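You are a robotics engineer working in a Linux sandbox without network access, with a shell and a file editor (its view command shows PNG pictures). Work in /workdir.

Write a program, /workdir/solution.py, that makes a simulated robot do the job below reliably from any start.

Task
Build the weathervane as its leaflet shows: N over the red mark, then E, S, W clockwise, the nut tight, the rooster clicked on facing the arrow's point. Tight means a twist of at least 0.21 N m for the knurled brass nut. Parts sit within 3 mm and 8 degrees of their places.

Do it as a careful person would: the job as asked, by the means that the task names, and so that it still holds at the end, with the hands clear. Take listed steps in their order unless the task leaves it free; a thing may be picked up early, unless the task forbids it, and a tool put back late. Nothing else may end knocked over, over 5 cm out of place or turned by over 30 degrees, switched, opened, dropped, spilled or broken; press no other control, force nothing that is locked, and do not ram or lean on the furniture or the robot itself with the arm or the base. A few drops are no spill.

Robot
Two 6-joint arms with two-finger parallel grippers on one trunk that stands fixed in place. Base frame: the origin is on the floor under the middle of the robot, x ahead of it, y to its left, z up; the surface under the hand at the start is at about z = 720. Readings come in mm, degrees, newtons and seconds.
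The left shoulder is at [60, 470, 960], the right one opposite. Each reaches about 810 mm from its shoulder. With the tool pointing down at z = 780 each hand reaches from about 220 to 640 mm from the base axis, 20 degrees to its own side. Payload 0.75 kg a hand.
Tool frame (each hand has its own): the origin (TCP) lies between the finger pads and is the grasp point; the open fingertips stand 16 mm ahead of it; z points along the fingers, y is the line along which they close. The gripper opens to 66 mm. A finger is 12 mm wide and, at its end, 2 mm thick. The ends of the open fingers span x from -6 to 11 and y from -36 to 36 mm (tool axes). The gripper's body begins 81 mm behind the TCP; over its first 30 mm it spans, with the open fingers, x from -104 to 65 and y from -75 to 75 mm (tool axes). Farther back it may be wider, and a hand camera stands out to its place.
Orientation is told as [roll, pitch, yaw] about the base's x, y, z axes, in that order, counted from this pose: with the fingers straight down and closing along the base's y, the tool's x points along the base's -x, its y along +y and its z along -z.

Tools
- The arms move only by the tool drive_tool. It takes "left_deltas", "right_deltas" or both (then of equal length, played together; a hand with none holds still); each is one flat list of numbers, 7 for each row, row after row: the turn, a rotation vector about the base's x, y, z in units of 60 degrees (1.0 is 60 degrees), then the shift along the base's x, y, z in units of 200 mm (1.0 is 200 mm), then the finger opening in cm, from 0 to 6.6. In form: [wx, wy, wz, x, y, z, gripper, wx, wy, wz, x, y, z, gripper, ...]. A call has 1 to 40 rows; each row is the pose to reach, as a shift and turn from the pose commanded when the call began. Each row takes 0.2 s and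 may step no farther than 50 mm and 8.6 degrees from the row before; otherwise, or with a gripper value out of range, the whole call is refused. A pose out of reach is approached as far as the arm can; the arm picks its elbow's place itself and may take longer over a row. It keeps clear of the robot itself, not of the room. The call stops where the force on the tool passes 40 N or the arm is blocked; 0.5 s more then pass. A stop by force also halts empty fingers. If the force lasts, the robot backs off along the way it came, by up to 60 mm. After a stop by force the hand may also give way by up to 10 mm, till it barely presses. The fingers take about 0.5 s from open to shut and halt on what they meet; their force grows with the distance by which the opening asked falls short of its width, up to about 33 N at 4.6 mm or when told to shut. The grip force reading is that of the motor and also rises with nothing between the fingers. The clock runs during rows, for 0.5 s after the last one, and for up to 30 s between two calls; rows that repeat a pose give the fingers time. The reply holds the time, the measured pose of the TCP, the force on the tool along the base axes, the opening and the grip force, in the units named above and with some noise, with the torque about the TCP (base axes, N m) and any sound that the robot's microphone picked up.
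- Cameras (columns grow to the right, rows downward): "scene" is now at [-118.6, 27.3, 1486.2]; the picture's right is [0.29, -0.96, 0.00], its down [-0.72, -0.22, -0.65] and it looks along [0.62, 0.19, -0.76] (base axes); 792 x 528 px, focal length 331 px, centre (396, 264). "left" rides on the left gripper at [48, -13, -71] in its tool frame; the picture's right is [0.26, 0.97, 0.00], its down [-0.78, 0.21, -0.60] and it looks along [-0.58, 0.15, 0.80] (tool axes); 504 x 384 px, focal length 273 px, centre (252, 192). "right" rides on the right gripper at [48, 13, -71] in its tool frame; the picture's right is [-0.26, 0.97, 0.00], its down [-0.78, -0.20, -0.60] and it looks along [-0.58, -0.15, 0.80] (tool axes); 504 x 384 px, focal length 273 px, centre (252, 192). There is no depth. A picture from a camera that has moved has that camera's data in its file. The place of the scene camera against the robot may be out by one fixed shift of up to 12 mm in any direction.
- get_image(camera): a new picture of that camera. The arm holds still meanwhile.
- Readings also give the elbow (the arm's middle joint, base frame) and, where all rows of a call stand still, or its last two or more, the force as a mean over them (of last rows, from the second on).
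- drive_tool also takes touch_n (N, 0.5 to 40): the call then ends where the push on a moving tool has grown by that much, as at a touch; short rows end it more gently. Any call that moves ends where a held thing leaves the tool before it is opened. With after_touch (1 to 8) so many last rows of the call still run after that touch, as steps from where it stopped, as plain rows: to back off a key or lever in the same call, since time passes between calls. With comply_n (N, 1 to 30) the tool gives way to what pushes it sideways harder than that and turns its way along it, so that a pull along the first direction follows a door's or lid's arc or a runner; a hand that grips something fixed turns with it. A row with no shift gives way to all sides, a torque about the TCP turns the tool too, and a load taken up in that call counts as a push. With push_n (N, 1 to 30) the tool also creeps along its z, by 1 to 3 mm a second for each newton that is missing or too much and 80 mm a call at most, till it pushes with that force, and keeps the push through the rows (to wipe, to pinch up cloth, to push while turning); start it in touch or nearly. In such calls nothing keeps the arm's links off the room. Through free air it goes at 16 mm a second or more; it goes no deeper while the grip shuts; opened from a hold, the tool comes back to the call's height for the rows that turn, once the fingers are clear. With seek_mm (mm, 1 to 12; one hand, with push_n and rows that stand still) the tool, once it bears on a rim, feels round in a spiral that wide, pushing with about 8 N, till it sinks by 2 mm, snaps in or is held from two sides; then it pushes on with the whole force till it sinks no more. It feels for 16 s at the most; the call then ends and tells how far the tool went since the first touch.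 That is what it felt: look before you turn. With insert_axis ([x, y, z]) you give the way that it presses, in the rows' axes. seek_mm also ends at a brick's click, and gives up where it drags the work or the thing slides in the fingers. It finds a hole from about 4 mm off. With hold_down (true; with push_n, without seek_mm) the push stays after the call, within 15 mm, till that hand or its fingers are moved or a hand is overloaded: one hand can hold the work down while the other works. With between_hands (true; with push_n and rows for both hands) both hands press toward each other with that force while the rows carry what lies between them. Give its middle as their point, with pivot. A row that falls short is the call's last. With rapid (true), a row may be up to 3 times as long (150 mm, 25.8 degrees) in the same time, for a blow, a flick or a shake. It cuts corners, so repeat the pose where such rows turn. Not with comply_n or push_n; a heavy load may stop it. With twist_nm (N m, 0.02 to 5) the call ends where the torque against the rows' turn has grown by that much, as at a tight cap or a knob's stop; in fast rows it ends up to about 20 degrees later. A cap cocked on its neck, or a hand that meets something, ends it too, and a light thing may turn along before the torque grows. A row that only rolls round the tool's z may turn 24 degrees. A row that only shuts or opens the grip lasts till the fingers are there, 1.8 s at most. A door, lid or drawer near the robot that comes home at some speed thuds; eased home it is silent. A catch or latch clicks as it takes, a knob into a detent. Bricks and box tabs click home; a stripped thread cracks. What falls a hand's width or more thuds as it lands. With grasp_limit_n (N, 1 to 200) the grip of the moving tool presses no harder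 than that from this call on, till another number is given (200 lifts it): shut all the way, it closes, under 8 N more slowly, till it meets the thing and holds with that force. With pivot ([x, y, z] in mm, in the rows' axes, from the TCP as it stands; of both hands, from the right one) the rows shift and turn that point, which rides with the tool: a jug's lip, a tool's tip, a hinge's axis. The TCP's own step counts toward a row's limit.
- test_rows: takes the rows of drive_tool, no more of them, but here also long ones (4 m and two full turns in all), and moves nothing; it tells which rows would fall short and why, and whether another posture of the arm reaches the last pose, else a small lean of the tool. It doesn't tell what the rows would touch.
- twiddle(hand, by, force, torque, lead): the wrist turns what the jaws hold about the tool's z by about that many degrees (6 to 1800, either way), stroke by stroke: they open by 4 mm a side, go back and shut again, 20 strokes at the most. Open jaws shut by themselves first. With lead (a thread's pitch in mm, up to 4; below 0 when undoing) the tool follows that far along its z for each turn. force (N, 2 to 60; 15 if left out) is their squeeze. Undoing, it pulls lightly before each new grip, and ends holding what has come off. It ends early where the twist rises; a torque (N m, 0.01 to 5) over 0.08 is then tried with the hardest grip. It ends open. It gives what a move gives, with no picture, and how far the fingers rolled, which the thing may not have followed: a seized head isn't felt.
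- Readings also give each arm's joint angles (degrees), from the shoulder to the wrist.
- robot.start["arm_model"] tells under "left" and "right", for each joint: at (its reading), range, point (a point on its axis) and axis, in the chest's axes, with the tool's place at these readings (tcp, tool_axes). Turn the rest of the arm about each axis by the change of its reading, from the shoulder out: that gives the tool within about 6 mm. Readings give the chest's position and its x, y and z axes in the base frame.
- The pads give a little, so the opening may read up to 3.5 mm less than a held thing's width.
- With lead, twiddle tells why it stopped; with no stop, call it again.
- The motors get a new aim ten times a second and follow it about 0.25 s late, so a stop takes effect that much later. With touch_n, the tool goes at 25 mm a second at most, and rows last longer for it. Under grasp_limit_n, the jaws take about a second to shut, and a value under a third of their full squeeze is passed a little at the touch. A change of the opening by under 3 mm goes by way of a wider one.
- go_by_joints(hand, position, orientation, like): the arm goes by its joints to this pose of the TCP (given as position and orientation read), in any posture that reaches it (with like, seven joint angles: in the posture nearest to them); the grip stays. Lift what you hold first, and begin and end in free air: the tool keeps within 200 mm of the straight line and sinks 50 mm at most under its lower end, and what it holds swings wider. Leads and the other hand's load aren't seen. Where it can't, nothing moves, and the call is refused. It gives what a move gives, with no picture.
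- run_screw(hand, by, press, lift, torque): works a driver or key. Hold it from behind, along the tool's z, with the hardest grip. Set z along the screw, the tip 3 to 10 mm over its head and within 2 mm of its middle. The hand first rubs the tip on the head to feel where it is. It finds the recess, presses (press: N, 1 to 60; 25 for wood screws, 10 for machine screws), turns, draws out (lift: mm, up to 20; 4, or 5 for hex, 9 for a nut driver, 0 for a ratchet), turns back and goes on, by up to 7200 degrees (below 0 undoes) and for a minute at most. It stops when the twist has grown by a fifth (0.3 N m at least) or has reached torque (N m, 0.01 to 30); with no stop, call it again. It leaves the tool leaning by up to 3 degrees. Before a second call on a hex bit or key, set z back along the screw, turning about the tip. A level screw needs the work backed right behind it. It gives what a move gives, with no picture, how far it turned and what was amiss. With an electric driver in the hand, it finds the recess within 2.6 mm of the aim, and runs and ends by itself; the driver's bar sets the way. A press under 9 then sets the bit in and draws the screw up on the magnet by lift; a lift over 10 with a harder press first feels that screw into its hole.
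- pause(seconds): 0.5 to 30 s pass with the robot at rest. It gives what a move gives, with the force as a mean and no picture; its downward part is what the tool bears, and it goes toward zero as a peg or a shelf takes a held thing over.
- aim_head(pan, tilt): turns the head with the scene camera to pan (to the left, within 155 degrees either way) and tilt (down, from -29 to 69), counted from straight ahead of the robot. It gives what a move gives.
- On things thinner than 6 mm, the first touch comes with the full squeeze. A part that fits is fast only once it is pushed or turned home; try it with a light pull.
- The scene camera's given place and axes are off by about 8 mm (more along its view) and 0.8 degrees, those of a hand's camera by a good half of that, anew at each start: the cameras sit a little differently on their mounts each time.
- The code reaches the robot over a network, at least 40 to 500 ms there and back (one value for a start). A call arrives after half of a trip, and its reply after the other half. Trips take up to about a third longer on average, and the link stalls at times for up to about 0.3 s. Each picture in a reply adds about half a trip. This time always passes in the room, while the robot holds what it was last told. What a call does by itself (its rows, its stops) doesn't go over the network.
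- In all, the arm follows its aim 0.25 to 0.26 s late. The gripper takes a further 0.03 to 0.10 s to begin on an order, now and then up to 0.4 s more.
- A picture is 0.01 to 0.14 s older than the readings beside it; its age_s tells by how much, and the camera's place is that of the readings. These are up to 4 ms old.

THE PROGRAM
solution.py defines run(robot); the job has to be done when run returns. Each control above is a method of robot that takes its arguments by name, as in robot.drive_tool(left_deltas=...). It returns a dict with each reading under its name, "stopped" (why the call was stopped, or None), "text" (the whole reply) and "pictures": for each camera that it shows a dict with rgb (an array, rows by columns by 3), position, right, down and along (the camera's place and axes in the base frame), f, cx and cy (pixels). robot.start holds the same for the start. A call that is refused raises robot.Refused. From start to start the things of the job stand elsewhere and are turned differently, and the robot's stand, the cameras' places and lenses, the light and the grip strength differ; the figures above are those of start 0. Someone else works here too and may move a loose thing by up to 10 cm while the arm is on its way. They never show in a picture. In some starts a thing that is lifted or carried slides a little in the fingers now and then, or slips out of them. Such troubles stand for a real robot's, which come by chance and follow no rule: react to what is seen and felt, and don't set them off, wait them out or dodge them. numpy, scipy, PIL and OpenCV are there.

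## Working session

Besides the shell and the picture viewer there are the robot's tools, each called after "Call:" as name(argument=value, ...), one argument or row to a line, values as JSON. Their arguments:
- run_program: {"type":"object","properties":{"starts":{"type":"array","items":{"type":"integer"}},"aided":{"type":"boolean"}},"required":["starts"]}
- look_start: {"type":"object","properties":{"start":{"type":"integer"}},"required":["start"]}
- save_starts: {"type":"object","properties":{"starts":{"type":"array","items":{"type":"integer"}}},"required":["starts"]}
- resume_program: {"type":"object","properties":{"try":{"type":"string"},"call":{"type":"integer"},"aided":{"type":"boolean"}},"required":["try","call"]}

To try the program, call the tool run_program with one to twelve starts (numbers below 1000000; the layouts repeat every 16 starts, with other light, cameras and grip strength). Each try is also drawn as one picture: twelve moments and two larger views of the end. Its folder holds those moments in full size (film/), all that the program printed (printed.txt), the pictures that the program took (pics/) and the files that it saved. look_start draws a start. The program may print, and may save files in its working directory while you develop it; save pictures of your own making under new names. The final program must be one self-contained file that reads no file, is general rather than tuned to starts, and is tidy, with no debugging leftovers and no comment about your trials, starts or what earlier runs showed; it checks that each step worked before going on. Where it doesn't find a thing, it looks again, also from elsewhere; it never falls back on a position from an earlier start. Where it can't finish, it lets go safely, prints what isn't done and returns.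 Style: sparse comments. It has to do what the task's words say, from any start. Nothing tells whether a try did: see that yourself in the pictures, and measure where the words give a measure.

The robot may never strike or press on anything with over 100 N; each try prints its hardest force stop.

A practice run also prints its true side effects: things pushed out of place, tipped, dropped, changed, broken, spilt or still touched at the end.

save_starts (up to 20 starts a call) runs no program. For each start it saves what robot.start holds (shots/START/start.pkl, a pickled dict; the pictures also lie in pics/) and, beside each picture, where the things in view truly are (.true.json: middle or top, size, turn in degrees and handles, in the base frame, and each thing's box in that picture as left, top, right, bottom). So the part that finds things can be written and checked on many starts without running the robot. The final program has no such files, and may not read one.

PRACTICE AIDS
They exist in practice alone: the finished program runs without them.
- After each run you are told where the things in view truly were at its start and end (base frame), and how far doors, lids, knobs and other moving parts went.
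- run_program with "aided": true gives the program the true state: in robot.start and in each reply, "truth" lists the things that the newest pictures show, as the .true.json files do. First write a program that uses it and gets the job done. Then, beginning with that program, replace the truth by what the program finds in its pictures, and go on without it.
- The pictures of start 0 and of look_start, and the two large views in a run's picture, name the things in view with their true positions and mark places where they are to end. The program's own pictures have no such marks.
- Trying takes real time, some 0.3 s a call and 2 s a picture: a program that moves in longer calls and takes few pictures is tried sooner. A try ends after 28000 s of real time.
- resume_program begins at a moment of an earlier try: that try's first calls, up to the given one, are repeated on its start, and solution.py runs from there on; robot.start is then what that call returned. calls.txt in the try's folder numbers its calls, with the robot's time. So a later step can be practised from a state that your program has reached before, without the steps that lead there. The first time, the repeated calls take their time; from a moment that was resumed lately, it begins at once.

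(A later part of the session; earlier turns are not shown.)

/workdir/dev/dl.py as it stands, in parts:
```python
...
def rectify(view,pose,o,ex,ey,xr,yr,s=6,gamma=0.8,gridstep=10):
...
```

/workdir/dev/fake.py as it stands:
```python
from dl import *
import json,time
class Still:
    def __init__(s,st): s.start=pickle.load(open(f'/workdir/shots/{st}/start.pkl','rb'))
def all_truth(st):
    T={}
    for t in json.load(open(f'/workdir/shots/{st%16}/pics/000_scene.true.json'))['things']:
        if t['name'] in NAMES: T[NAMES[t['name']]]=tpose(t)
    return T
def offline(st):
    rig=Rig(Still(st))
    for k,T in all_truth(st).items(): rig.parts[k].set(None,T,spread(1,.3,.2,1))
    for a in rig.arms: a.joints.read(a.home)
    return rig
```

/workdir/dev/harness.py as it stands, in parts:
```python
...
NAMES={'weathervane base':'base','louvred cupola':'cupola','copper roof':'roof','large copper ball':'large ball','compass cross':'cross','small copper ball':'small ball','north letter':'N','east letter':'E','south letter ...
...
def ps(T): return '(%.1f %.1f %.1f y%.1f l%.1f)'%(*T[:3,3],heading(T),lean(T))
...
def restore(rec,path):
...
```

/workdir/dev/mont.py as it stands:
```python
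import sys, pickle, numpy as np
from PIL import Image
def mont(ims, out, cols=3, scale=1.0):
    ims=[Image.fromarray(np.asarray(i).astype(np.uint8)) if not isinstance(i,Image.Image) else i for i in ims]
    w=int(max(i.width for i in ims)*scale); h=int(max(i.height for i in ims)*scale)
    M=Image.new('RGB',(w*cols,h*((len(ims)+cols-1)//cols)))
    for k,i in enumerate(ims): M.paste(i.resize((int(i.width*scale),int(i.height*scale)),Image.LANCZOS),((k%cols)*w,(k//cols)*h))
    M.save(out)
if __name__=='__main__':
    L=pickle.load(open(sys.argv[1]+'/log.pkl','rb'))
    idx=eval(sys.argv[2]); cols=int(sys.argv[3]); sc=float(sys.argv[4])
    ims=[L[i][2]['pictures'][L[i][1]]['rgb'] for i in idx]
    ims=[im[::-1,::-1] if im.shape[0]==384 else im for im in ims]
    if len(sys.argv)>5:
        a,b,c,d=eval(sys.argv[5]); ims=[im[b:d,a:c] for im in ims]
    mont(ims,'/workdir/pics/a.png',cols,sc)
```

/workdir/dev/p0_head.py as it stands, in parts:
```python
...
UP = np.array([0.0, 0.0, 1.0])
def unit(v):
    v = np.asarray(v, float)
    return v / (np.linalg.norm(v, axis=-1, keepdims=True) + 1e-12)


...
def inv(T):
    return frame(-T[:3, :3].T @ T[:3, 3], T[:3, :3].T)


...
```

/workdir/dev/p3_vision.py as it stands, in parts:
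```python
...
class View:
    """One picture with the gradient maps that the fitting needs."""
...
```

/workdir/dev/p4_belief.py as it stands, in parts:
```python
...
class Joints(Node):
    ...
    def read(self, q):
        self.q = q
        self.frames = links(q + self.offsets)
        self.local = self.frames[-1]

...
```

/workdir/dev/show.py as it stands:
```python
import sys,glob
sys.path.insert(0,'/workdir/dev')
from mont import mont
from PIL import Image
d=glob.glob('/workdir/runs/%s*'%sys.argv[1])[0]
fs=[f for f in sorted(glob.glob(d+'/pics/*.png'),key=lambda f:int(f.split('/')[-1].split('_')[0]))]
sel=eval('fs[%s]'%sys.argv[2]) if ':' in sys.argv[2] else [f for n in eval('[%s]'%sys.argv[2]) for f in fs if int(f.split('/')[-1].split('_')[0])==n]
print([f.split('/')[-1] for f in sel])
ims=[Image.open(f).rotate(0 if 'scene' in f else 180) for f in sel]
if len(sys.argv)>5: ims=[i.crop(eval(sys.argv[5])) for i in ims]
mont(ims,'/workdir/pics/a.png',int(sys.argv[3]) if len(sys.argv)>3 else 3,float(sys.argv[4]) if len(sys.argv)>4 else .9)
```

```bash
cd /workdir; cut -c1-260 runs/016_start0/printed.txt | grep -v mark | head -48; python3 dev/show.py 016_start7 -9: 3 0.95
```

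```text
[ 1.3 -0.3 -0.2 -3.8  3.5 -1.4] [ 5.3  2.  -2.2 -0.1 -0.3 -0.1] [11.1  2.8  1.6 -0.1  0.6  0. ]
[ 0.3  0.5 -0.3  0.1 -0.3  0.6] [ 3.1  0.9 -8.2  0.4  0.   0.5] [ 1.3 -1.6  1.5  0.1  0.1  0. ]
[33 p13 75s 95r] took base right tilt 50 base:0.67 err [0.5 0.5 0.1] calls 4 open 7.8 7.8 base:0.65 in hand [ 0.1 -0.5 -0.4 -0.   0.3  0.5]
[34 p13 79s 103r] drag [-14.9  11.8] 1.9836387644901379 [16.2, 20.3, -14.0]
[35 p13 80s 106r] drag [-3.2  5.2] 1.4800491170269936 [0.6, -26.6, 3.5]
[36 p13 82s 108r] drag [-2.8  3.3] 1.0327640110099026 [0.8, -28.2, 5.6]
[40 p14 85s 115r] base left base:0.66 base true [352.0, 25.0, 831.0] yaw -92.0 tilt 0 z [729.0, 934.0] (351.1 24.8 729.4 y-91.6 l0.0)
[48 p16 107s 140r] took cupola left tilt 50 cupol:0.90 err [ 0.6  0.2 -0.1] calls 5 open 55.2 55.2 cupol:0.87 in hand [-1.7 -0.2  0.1 -0.3  0.9 -0.3]
[53 p18 124s 165r] over [ -3.3  -1.6 200.   -0.6   0.6  -0.2] base:0.79 cupol:0.84 rod:0.81 | base:0.68 cupol:0.83 rod:0.69 [ -4.   -1.7 199.7  -0.6  -0.1   0.4]
[56 p20 126s 170r] near True [  0.1   0.1 194.6  -0.1   0.1   0.2] base:0.80 cupol:0.82 rod:0.82 | base:0.62 cupol:0.84 rod:0.60 [ -0.4  -0.3 194.8   0.1   0.    0.6]
[61 p20 133s 178r] gate 187.0 False [  0.5  -0.3 188.2  -0.1   0.3  -0.1] [  0.6   0.4 181.6  -0.    0.1  -0.1]
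[66 p20 140s 188r] gate 147.5 False [ -0.1   0.8 149.8   0.3   0.2   0.3] [  0.8   0.9 148.    0.4  -0.6  -0. ]
   !! 67 drive_tool stopped in row 2 (left hand): it sank and bears again, or is held from two sides; the commanded pose is now the measured one ['the left tool went since the first touch: [0.1, 0.1, -11.5]', 'stopped in row 2 (left hand): it sank and bears ag
[68 p20 144s 196r] sought ['t: 143.4', 'the left tool went since the first touch: [0.1, 0.1, -11.5]', 'stopped in row 2 (left hand): it sank and bears again, or is held from two sides; the commanded pose is now the measured one'] [  0.3   0.7 136.6   0.2  -0.6
[69 p20 150s 207r] down [ 1.   0.8  2.5  0.2 -0.6  0. ] [-11.2, 15.4, 14.3] cupola true [352.0, 25.0, 775.0] yaw -92.0 tilt 0 z [749.0, 801.0]
[74 p22 154s 216r] left base:0.72 cupol:0.91 rod:0.74 | base:0.75 cupol:0.90 rod:0.71 [ 0.1  0.3  1.2  0.3 -0.3 -0. ] cupola true [352.0, 25.0, 775.0] yaw -92.0 tilt 0 z [749.0, 801.0] base true [352.0, 25.0, 831.0] yaw -92.0 tilt 0 z [729.0, 934.0]
[82 p24 172s 239r] took roof left tilt 35 roof:0.81 err [ 0.3 -0.5 -0.3] calls 5 open 20.9 20.9 roof:0.81 in hand [ 0.1  0.3 -0.6  0.7 -0.  -0.6]
[86 p26 184s 256r] over [ -0.7  -0.7 155.2   0.1  -0.1   0.1] base:0.71 roof:0.82 rod:0.81 | roof:0.80 [ -0.6  -0.3 154.9   0.1   0.3   0.4]
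[89 p28 187s 260r] near True [ -0.4  -0.2 144.2   0.2   0.    0.3] base:0.70 roof:0.82 rod:0.81 | roof:0.80 [ -0.5   0.2 143.7   0.1   0.1   0.5]
[94 p28 193s 267r] gate 135.0 False [ -0.2  -0.1 132.9  -0.1  -0.5  -0.2] [ -0.4  -0.5 127.8  -0.1  -0.   -0.2]
[98 p28 199s 278r] gate 95.5 True [  0.   -0.3 100.6  -0.3   0.1  -0.2] [ 1.7 -0.2 95.6  0.  -0.4 -0.2]
   !! 99 drive_tool stopped in row 2 (left hand): it sank and bears again, or is held from two sides; the commanded pose is now the measured one ['the left tool went since the first touch: [-2.1, 0.7, -23.1]', 'stopped in row 2 (left hand): it sank and bears a
[100 p28 206s 292r] sought ['t: 205.6', 'the left tool went since the first touch: [-2.1, 0.7, -23.1]', 'stopped in row 2 (left hand): it sank and bears again, or is held from two sides; the commanded pose is now the measured one'] [ 1.   0.6 72.9  0.1 -2.8 -0
[101 p28 210s 301r] down [ 0.8  0.5  1.8  0.1 -0.3 -0.2] [-4.2, 3.4, 10.2] roof true [352.0, 24.0, 818.0] yaw -2.0 tilt 0 z [801.0, 835.0]
[106 p30 214s 311r] left base:0.67 roof:0.77 rod:0.74 | base:0.78 roof:0.84 rod:0.78 [-0.3  0.2  0.7 -0.2  0.3 -0.3] roof true [352.0, 25.0, 818.0] yaw -2.0 tilt 0 z [801.0, 835.0] base true [352.0, 25.0, 831.0] yaw -92.0 tilt 0 z [729.0, 934.0]
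[119 p32 253s 361r] took large ball left tilt 30 large:0.87 err [-1.1  1.6 -1.8] calls 9 open 34.3 34.3 large:0.90 in hand [ 0.3 -0.1  3.1 -1.6  0.3 -0.6]
[123 p34 265s 381r] over [ -0.6  -0.9 116.3   0.2   0.5  -0. ] base:0.72 large:0.80 rod:0.76 | base:0.72 large:0.89 rod:0.71 [ -0.4  -0.5 115.5   0.3   0.4   0.3]
[127 p36 268s 388r] near True [ -0.4   0.3 108.1   0.1   0.3   0.1] base:0.72 large:0.80 rod:0.78 | base:0.72 large:0.86 rod:0.72 [ -0.5   0.5 107.2   0.3   0.4   0.1]
[129 p36 272s 393r] gate 101.0 True [  0.1  -0.1 106.1   0.    0.1   0.2] [-0.1  0.  96.  -0.2 -0.1  0.4]
[132 p36 277s 401r] gate 61.5 True [ 0.3  0.  66.5 -0.3 -0.1  0.1] [ 0.2  0.8 55.6  0.  -0.2  0.2]
[133 p36 280s 406r] down [ 0.7  0.7  1.1  0.4 -0.5  0.2] [0.3, -4.6, 8.6] large ball true [352.0, 25.0, 849.0] yaw -62.0 tilt 0 z [835.0, 863.0]
[138 p38 284s 415r] left base:0.67 large:0.83 rod:0.69 | base:0.70 large:0.86 rod:0.68 [ 0.6  0.4  1.2  0.3 -0.5 -0.7] large ball true [352.0, 25.0, 849.0] yaw -62.0 tilt 0 z [835.0, 863.0] base true [352.0, 25.0, 831.0] yaw -92.0 tilt 0 z [729.0, 934.0]
[146 p40 301s 440r] took cross left tilt 0 cross:0.73 err [ 0.7 -0.2  0.8] calls 5 open 23.3 23.6 cross:0.69 in hand [-0.2 -0.3 -0.2 -0.3  0.1 -0.3]
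[150 p42 311s 462r] over [-0.4 -0.1 92.1  0.1  0.   0.1] base:0.71 cross:0.41 rod:0.70 | base:0.76 cross:0.67 rod:0.55 [-0.8  0.5 92.5  0.1 -0.2  0. ]
[157 p44 317s 475r] near True [-0.3  0.1 76.7 -0.4  0.3  0.2] base:0.73 cross:0.44 rod:0.74 | base:0.79 cross:0.69 rod:0.63 [-0.5 -0.6 76.9 -0.1  0.3  0.2]
[162 p44 324s 487r] gate 73.0 False [ 0.7  0.7 77.7  0.1 -0.  -0. ] [ 0.5 -0.2 66.5 -0.1 -0.   0. ]
[165 p44 330s 496r] gate 33.5 True [-0.2  0.2 39.2 -0.1  0.1  0. ] [-0.   0.6 29.7 -0.  -0.   0.2]
[166 p44 331s 501r] down [ 0.2  1.2  2.2  0.1 -0.3  0.1] [7.6, -13.5, 14.6] cross true [352.0, 24.0, 871.0] yaw -92.0 tilt 0 z [863.0, 879.0]
[171 p46 335s 510r] left base:0.66 cross:0.64 rod:0.53 | base:0.72 cross:0.53 rod:0.65 [ 0.6  0.8 -2.3 -0.4 -2.2 -0.1] cross true [352.0, 24.0, 871.0] yaw -92.0 tilt 0 z [863.0, 879.0] base true [352.0, 25.0, 831.0] yaw -92.0 tilt 0 z [729.0, 934.0]
[182 p48 359s 541r] took small ball right tilt -15 small:0.83 err [-0.3  0.3 -0. ] calls 8 open 23.6 23.6 small:0.66 in hand [ 0.5  0.3  1.1 -0.2 -0.7  0.6]
[186 p50 374s 571r] over [-0.4  0.2 83.4  0.2 -0.5  0.4] base:0.76 small:0.94 rod:0.73 | base:0.64 small:0.65 rod:0.39 [ 0.7  3.4 82.8  0.4 -0.4 -0.1]
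[194 p52 382s 585r] near False [ 0.5  1.7 68.6  1.2 -0.5 -0.2] base:0.79 small:0.97 rod:0.73 | base:0.65 small:0.59 [-0.1  4.1 68.3  1.2 -0.3 -0.3]
[199 p52 388s 595r] gate 57.0 False [ 0.1 -0.5 63.6 -0.3 -0.4 -0.1] [-0.6  0.  51.6 -0.2  0.1  0. ]
[203 p52 395s 606r] gate 17.5 True [ 0.2 -0.1 22.9 -0.4 -0.   0.4] [ 0.4 -0.2 17.6 -0.7 -0.1 -0.1]
[205 p52 414s 669r] sought ['t: 413.1', 'the right tool went since the first touch: [3.4, 1.3, -2.2]'] [-2.1 -3.5  0.2 -0.4 -0.3  1.7]
[206 p52 415s 672r] down [-1.6 -1.8  0.1 -0.5  0.2  0.1] [15.3, 29.0, 1.3] small ball true [353.0, 24.0, 889.0] yaw 171.0 tilt 0 z [879.0, 899.0]
[211 p54 419s 678r] left base:0.80 small:0.78 rod:0.73 | base:0.62 small:0.67 rod:0.44 [-1.2  0.8  1.7 -0.4  0.5 -0.1] small ball true [353.0, 24.0, 889.0] yaw 171.0 tilt 0 z [879.0, 899.0] base true [353.0, 25.0, 831.0] yaw -92.0 tilt 0 z [729.0, 934.0]
Traceback (most recent call last):
['081_right.png', '090_left.png', '091_right.png', '097_right.png', '098_left.png', '107_right.png', '108_left.png', '112_right.png', '113_left.png']
```

View /workdir/pics/a.png

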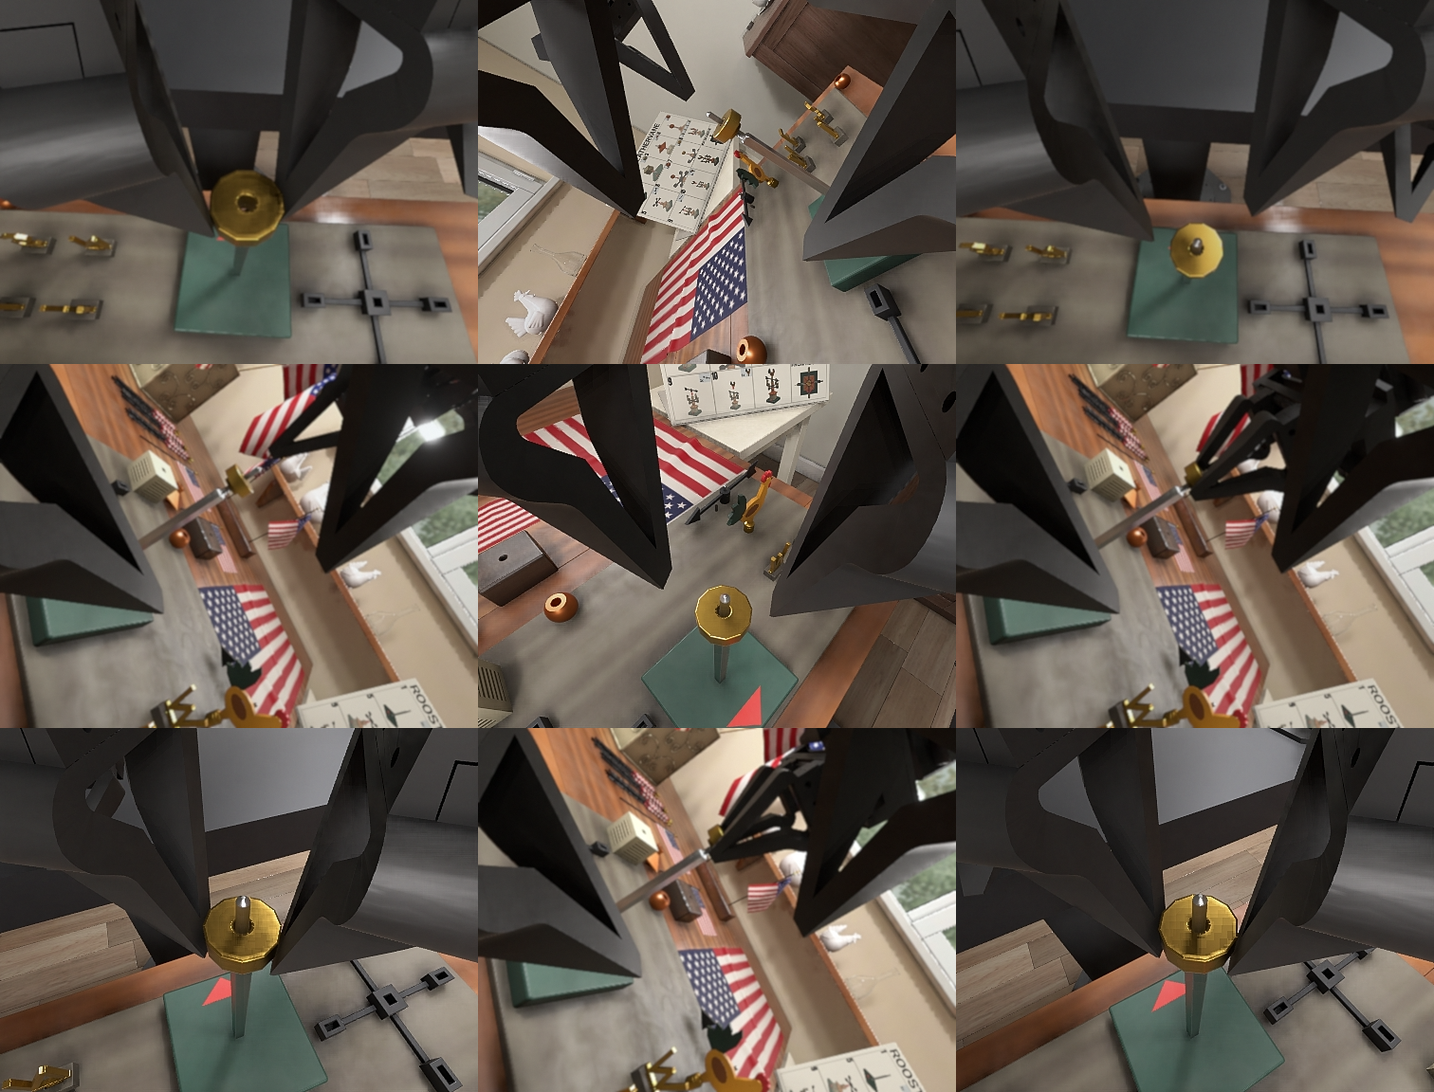

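```bash
cd /workdir/dev
cat > off.py <<'E'
from dl import *
exec(open(_D+'/harness.py').read()) if False else None
import dl
exec(open(dl._D+'/harness.py').read())
class Dummy: pass
def load(run,label):
    d=glob.glob('/workdir/runs/%s*'%run)[0]; rec=Dummy(); rig=restore(rec,d+'/ck_%s.pkl'%label)
    L=pickle.load(open(d+'/log.pkl','rb')); return rig,rec,L
def view_of(entry):
    k=entry[1]['camera']; p=dict(entry[2]['pictures'][k]); p['rgb']=cv2.imdecode(p['rgb'],1); return k,View(p)
E
sed -i '2d' off.py
python3 - <<'E'
from off import *
ims=[]
for run,label in (('016_start7','nut_near'),('016_start7','nut'),('016_start0','roof_near'),('016_start0','base'),('016_start7','base')):
    rig,rec,L=load(run,label); base=rig.parts['base']
    for e in L[rec.n-1:rec.n+1]:
        if e[0]!='get_image': continue
        k,v=view_of(e); a=[a for a in rig.arms if a.side==k][0]
        pose=inv(a.camera.pose())@base.pose(); eye=inv(pose)[:3,3]; print(run,label,k,eye,ps(base.pose()))
        ex=unit(np.cross(UP,eye))
        if label=='base':
            n=np.array([np.sign(eye[0]),0,0]) if abs(eye[0])>abs(eye[1]) else np.array([0,np.sign(eye[1]),0])
            ims.append(rectify(v,pose,57.1*n,np.cross(UP,n),UP,(20,70),(-15,35),8,0.6,5))
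        elif eye[2]<290: ims.append(rectify(v,pose,(0,0,0),ex,UP,(-25,25),(160,220),8,0.8,5))
mont(ims,'/workdir/pics/a.png',3,1)
E
```

```text
016_start7 nut_near left [-203.   -81.3  234. ] (345.6 31.3 729.3 y-91.0 l0.0)
016_start7 nut_near right [  5.7  37.6 307.9] (345.6 31.3 729.3 y-91.0 l0.0)
016_start7 nut left [-203.5  -81.9  232.9] (345.7 31.4 729.3 y-91.1 l0.0)
016_start7 nut right [  6.8  28.6 325.6] (345.7 31.4 729.3 y-91.1 l0.0)
016_start0 roof_near right [221.6  -1.4 189.8] (351.1 24.2 729.5 y-91.9 l0.0)
016_start0 roof_near left [  7.7 -86.2 285.3] (351.1 24.2 729.5 y-91.9 l0.0)
016_start0 base right [ -15.4 -131.8   92.2] (351.1 24.8 729.4 y-91.6 l0.0)
016_start7 base right [ -16.1 -133.    91.7] (345.1 31.4 729.4 y-90.7 l0.0)
```

View /workdir/pics/a.png

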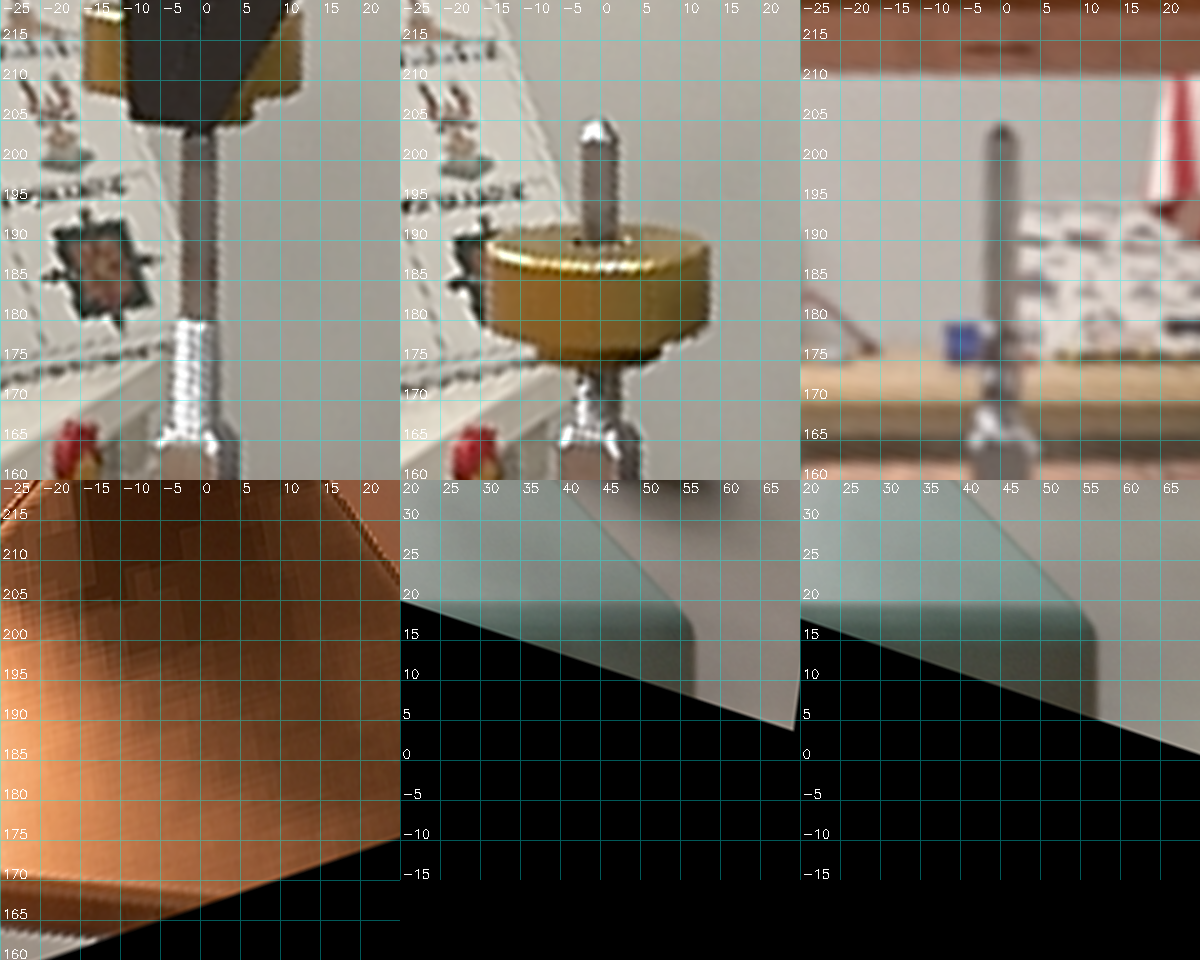

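```bash
cd /workdir/dev; cat dims.py | head -60; cat a7.py | head -50
```

```text
from ba import *
D=dict(bw=115,bh=18,bc=1.0,rs=8,rz=167,tr=3,tz=182,pr=2.5,pz=202,mw=19,m0=-30,m1=-50,bt=9,
 ch=9,rh=2,rc=22,rk=22,oh=9, lr=18,lh=7,sr=13.5,sh=7,nr=14,nh=3.3,
 xh=22,xo=9,xa=6,x0=5,x1=11,ew=13,el=22,sw=6,sl=15,sc=66,ez0=0,ez1=16,hw=28,hd=13,hx0=130,hx1=200,hy0=-97,hy1=-35,
 ar=9,ah=24,apr=2.5,apz=32,aw=4,az0=14,az1=19,ax0=-70,ax1=70,hx=66,hb=10,hw2=4,tx0=-94,tx1=-88,tx2=-70,tx3=-62,th=10,tw=3)
def ball(r,h,hole):
    a=np.linspace(-1,1,7)*np.arcsin(h/2/r)
    return ([lathe(*zip(r*np.cos(a),h/2+r*np.sin(a)))],[(ring(hole,h),UP)])
def build(D,eo=False):
    g=type('G',(),D); o={}
    o['base']=([[rect(g.bw,g.bw,0),rect(g.bw,g.bw,g.bh-g.bc),rect(g.bw-2*g.bc,g.bw-2*g.bc,g.bh)],box(g.rs,g.rs,g.bh,g.rz),lathe((g.tr,g.rz),(g.tr,g.tz),n=12),lathe((g.pr,g.tz),(g.pr,g.pz),(.8,205),n=12)],
       [(np.array([(-g.mw,g.m0,g.bh),(g.mw,g.m0,g.bh),(0,g.m1,g.bh)]),UP)],2.5)
    o['board']=([box(540,280,0,g.bt)]+[box(g.hw,g.hd,g.bt,21,x,y) for x in (g.hx0,g.hx1) for y in (g.hy0,g.hy1)],[],4)
    o['cupola']=([box(56,56,0,52)],[(rect(g.ch,g.ch,52),UP)])
    o['roof']=([[rect(72,72,0),rect(72,72,g.rh),rect(g.rc,g.rc,g.rk)],box(g.rc,g.rc,g.rk,34)],[(rect(g.oh,g.oh,34),UP)])
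    o['large']=ball(g.lr,28,g.lh); o['small']=ball(g.sr,20,g.sh)
    o['nut']=([lathe((g.nr,0),(g.nr,14),n=12)],[(ring(g.nh,14,12),UP)])
    S=[box(g.xh,g.xh,0,16)];M=[(rect(g.xo,g.xo,16),UP)]
    for k in range(4):
        a,b=g.xh/2,77-g.el
        S+=[apply(rz(90*k),box(b-a,g.xa,g.x0,g.x1,(a+b)/2)),apply(rz(90*k),box(g.el,g.ew,g.ez0,g.ez1,77-g.el/2))]; M+=[(apply(rz(90*k),rect(g.sl,g.sw,g.ez1,g.sc)),UP)]
    o['cross']=(S,M)
    z=(g.az0+g.az1)/2
    o['arrow']=([lathe((g.ar,0),(g.ar,g.ah)),lathe((g.apr,g.ah),(g.apr,g.apz),(1,34),n=12),box(g.ax1-g.ax0,g.aw,g.az0,g.az1,(g.ax0+g.ax1)/2),
        plate([(g.hx,z-g.hb),(94,z),(g.hx,z+g.hb)],g.hw2),plate([(g.tx0,z+g.th),(g.tx1,z),(g.tx3,z),(g.tx2,z+g.th)],g.tw),plate([(g.tx0,z-g.th),(g.tx1,z),(g.tx3,z),(g.tx2,z-g.th)],g.tw)],[])
    return mk(o,eo)
FINGER={s:Shape([[[(a,s*y,z),(b,s*y,z),(b,s*t,z),(a,s*t,z)] for a,b,y,t,z in R] for R in ([(6.5,-3.5,.2,1.7,16),(18.6,-21,5.4,25.6,-38)],[(18.6,-21,5.4,25.6,-38),(27,-29,6.5,32,-52),(27,-29,8,36,-85)])],[],4) for s in (-1,1)}
def fingers(mount,opening=66,margin=1.0): return [(FINGER[s],inv(mount)@shift(0,s*opening/2,0),margin) for s in (-1,1)]
from dims import *
cams0,bodies0,D0=pickle.load(open('ba1.pkl','rb')); mounts=pickle.load(open('mounts.pkl','rb')); S0=build(D0)
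D=dict(xa=5,x0=3,x1=8,ew=13.8,el=21.8,sw=5.8,sl=13,sc=66.2,xh=23.6,xo=9.2,
 ar=8.8,ah=22.7,apr=2.6,apz=32,aw=5,az0=15,az1=20,hx=64,hp=95,hb=13,hw2=4,tx0=-94,tx1=-86,tx2=-70,tx3=-60,th=12.7,tw=4,
 lt=5,tbw=12,b0=14,b1=17,bw=28,sk=4.6,
 n1=11,n2=48.5,n3=10,n4=19, e1=-9,e2=12,e3=48,e4=34,e5=19,e6=8.5, w1=16,w2=49.3,w3=8,w4=17.5,w5=42,
 s0x=11.5,s0z=44,s1x=5,s1z=48,s2x=-4.5,s2z=48,s3x=-9.5,s3z=44,s4x=-9.5,s4z=38,s5x=-4,s5z=34.5,s6x=5.5,s6z=33,s7x=10.7,s7z=29,s8x=10.7,s8z=23,s9x=5,s9z=19,sax=-4,saz=19,sbx=-10,sbz=23,
 rt=6,rr=7.8,rz1=15,rr2=5,rz2=21,lg0=4.5,lg1=6,bx=0,bz=45,bwx=52,bwz=32,gx=-3.3,gz=45.5,gwx=30,gwz=15.5,gt=7,hdx=24.5,hdz=80,hdr=13.4,
 k0x=10,k0z=57,k1x=18.3,k1z=79,k2x=28.5,k2z=76,k3x=28.7,k3z=58,k4x=25,k4z=42,cx=23.7,cz=89.5,cd=6,cdz=2,cw=7,chh=12,ct=5,wx=31.7,wz=71,tt=5,
 t0x=-16.3,t0z=58,t1x=-18,t1z=76,t2x=-24,t2z=87,t3x=-32,t3z=91,t4x=-32,t4z=76,t5x=-35,t5z=79,t6x=-44,t6z=79,t7x=-39.5,t7z=68,t8x=-42,t8z=68.5,t9x=-51,t9z=66,tax=-45,taz=58,tbx=-46,tbz=57,tcx=-51.5,tcz=52,tdx=-43,tdz=47.5,tex=-24,tez=46.5)
def b2(D,eo=False):
    g=type('G',(),D); o={}; P=lambda n:(D[n+'x'],D[n+'z'])
    S=[box(g.xh,g.xh,0,16)];M=[(rect(g.xo,g.xo,16),UP)]
    for k in range(4):
        a,b=g.xh/2,77-g.el
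        S+=[apply(rz(90*k),box(b-a,g.xa,g.x0,g.x1,(a+b)/2)),apply(rz(90*k),box(g.el,g.ew,0,16,77-g.el/2))]; M+=[(apply(rz(90*k),rect(g.sl,g.sw,16,g.sc)),UP)]
    o['cross']=(S,M)
    z=(g.az0+g.az1)/2
    o['arrow']=([lathe((g.ar,0),(g.ar,g.ah)),lathe((g.apr,g.ah),(g.apr,g.apz),(1,34),n=12),box(g.hx-g.tx3+4,g.aw,g.az0,g.az1,(g.hx+g.tx3-4)/2),
        plate([(g.hx,z-g.hb),(g.hp,z),(g.hx,z+g.hb)],g.hw2)]+[plate([(g.tx0,z+s*g.th),(g.tx1,z),(g.tx3,z),(g.tx2,z+s*g.th)],g.tw) for s in (-1,1)],[])
    foot=[box(g.tbw,g.lt,0,g.b0),box(g.bw,g.lt,g.b0,g.b1)]
    st=lambda *p:[stroke(a,b,g.sk,g.lt) for a,b in zip(p,p[1:])]
    o['N']=(foot+st((-g.n1,16),(-g.n1,50))+st((g.n1,16),(g.n1,50))+st((-g.n3,g.n2),(g.n3,g.n4)),[],1)
    o['E']=(foot+st((g.e1,16),(g.e1,g.e3+g.sk/2))+st((g.e1,g.e3),(g.e2,g.e3))+st((g.e1,g.e4),(g.e6,g.e4))+st((g.e1,g.e5),(g.e2,g.e5)),[],1)
    o['W']=(foot+st((-g.w1,g.w2),(-g.w3,g.w4),(0,g.w5),(g.w3,g.w4),(g.w1,g.w2)),[],1)
    pts=[np.array(P('s'+c)) for c in '0123456789ab']
    o['S']=(foot+[stroke(a-unit(b-a)*.8,b+unit(b-a)*.8,g.sk,g.lt) for a,b in zip(pts,pts[1:])],[],1)
    T=lambda s:[P('t'+c) for c in s]
    o['rooster']=([lathe((g.rr,0),(g.rr,g.rz1),(g.rr2,g.rz2),n=16),plate([(-g.lg0,g.rz2),(g.lg0,g.rz2),(g.lg1,32),(-g.lg1,32)],g.rt),plate(oval(g.bx,g.bz,g.bwx,g.bwz),g.rt),plate(oval(g.gx,g.gz,g.gwx,g.gwz),g.gt),
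        plate(oval(g.hdx,g.hdz,g.hdr,g.hdr,12),g.rt),plate([P('k%d'%i) for i in range(5)],g.rt),plate(oval(g.wx,g.wz,5.5,11,10),g.ct),plate([(30,83),(39,80),(30,78.3)],4)]
        +[plate(oval(g.cx+i*g.cd,g.cz-abs(i)*g.cdz,g.cw,g.chh,10),g.ct) for i in (-1,0,1)]
        +[plate(T('01234')+[(-28,50)],g.tt),plate(T('567')+[(-27,52),(-27,70)],g.tt),plate(T('89a')+[(-27,49),(-28,60)],g.tt),plate(T('bcde')+[(-28,54)],g.tt)],[])
    return mk(o,eo)
if __name__=='__main__':
    S=b2(D); cams={};cp={};bodies={};bp={};obs=[];views={}
    for st,run in ((0,'005_start0'),(7,'005_start7'),(8,'005_start8'),(1,'008_start1')):
        L=pickle.load(open(f'../runs/{run}/log.pkl','rb')); T=start_truth(st); T['rooster']=T['rooster']@shift(6.5,0,0)
        for k in S:
            P=bodies0[st,k][1] if (st,k) in bodies0 else T[k]; bodies[st,k]=(k,P); bp[st,k]=(P,spread(.5 if k not in('arrow','rooster') else 1.5,.2,.5,.7))
        for i in range(len(L)):
            if (st,i) not in cams0: continue
            h=L[i][1]; v=View(L[i][2]['pictures'][h]); n=0
            for k in S:
                pose=inv(cams0[st,i])@bodies[st,k][1]
                if st==1 and k=='rooster' and i>7: continue
                if np.linalg.norm(pose[:3,3])<(260 if st==1 else 215) and pose[2,3]>50 and v.holds(v.project(pose[:3,3]),-30): obs.append((v,(st,i),(st,k),None,h)); n+=1
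            if n: v.smooth=None; views[st,i]=v; cams[st,i]=cams0[st,i]; cp[st,i]=(cams0[st,i],spread(.3,.3,.08,.08))
    print(len(obs),len(views))
    def covers(ob,S):
        st=ob[1][0]; return fingers(mounts[st,ob[4]])+[(S0[k],inv(cams[ob[1]])@bodies0[st,k][1],0) for k in ('base','board')]+[(S[k],inv(cams[ob[1]])@bodies[st,k][1],0) for k in ('rooster',) if k!=ob[2][1]]
```

```bash
cd /workdir; python3 - <<'E'
import sys; sys.path.insert(0,'dev')
from fake import *
from PIL import Image
mont([Image.open(f'shots/{s}/pics/000_scene.png').crop((130,20,792,420)) for s in (2,10,9,6)],'pics/a.png',2,1.0)
for st in range(16):
    T=all_truth(st); b=T['board']; O=[t for t in json.load(open(f'shots/{st}/pics/000_scene.true.json'))['things'] if t['name'] not in NAMES]
    print(st,' '.join('%s %.0f,%.0f'%(k[:3],*(inv(b)@v)[:2,3]) for k,v in T.items() if k in('cupola','roof','large ball','small ball','nut','arrow','cross','rooster')),'|',[(t['name'][:12],t['centre'],t['size']) for t in O])
E
```

```text
0 cup -104,135 roo -243,135 lar -172,84 cro -170,-50 sma 197,-153 arr 214,99 nut 79,-69 roo 166,40 | []
1 cup -103,126 roo -220,84 lar 22,-135 cro -169,-51 sma 83,-49 arr 160,105 nut 260,-8 roo 166,40 | [('single flag ', [640.0, 125.0, 741.0], [80.0, 64.0, 42.0])]
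2 cup -272,200 roo -220,84 lar 255,-94 cro -170,-49 sma -49,247 arr 161,105 nut 55,-123 roo 166,40 | [('single flag ', [470.0, 364.0, 741.0], [80.0, 64.0, 42.0]), ('small navy s', [464.0, 486.0, 723.0], [6.0, 5.0, 274.0])]Traceback (most recent call last):
  File "<stdin>", line 7, in <module>
KeyError: 'size'
```

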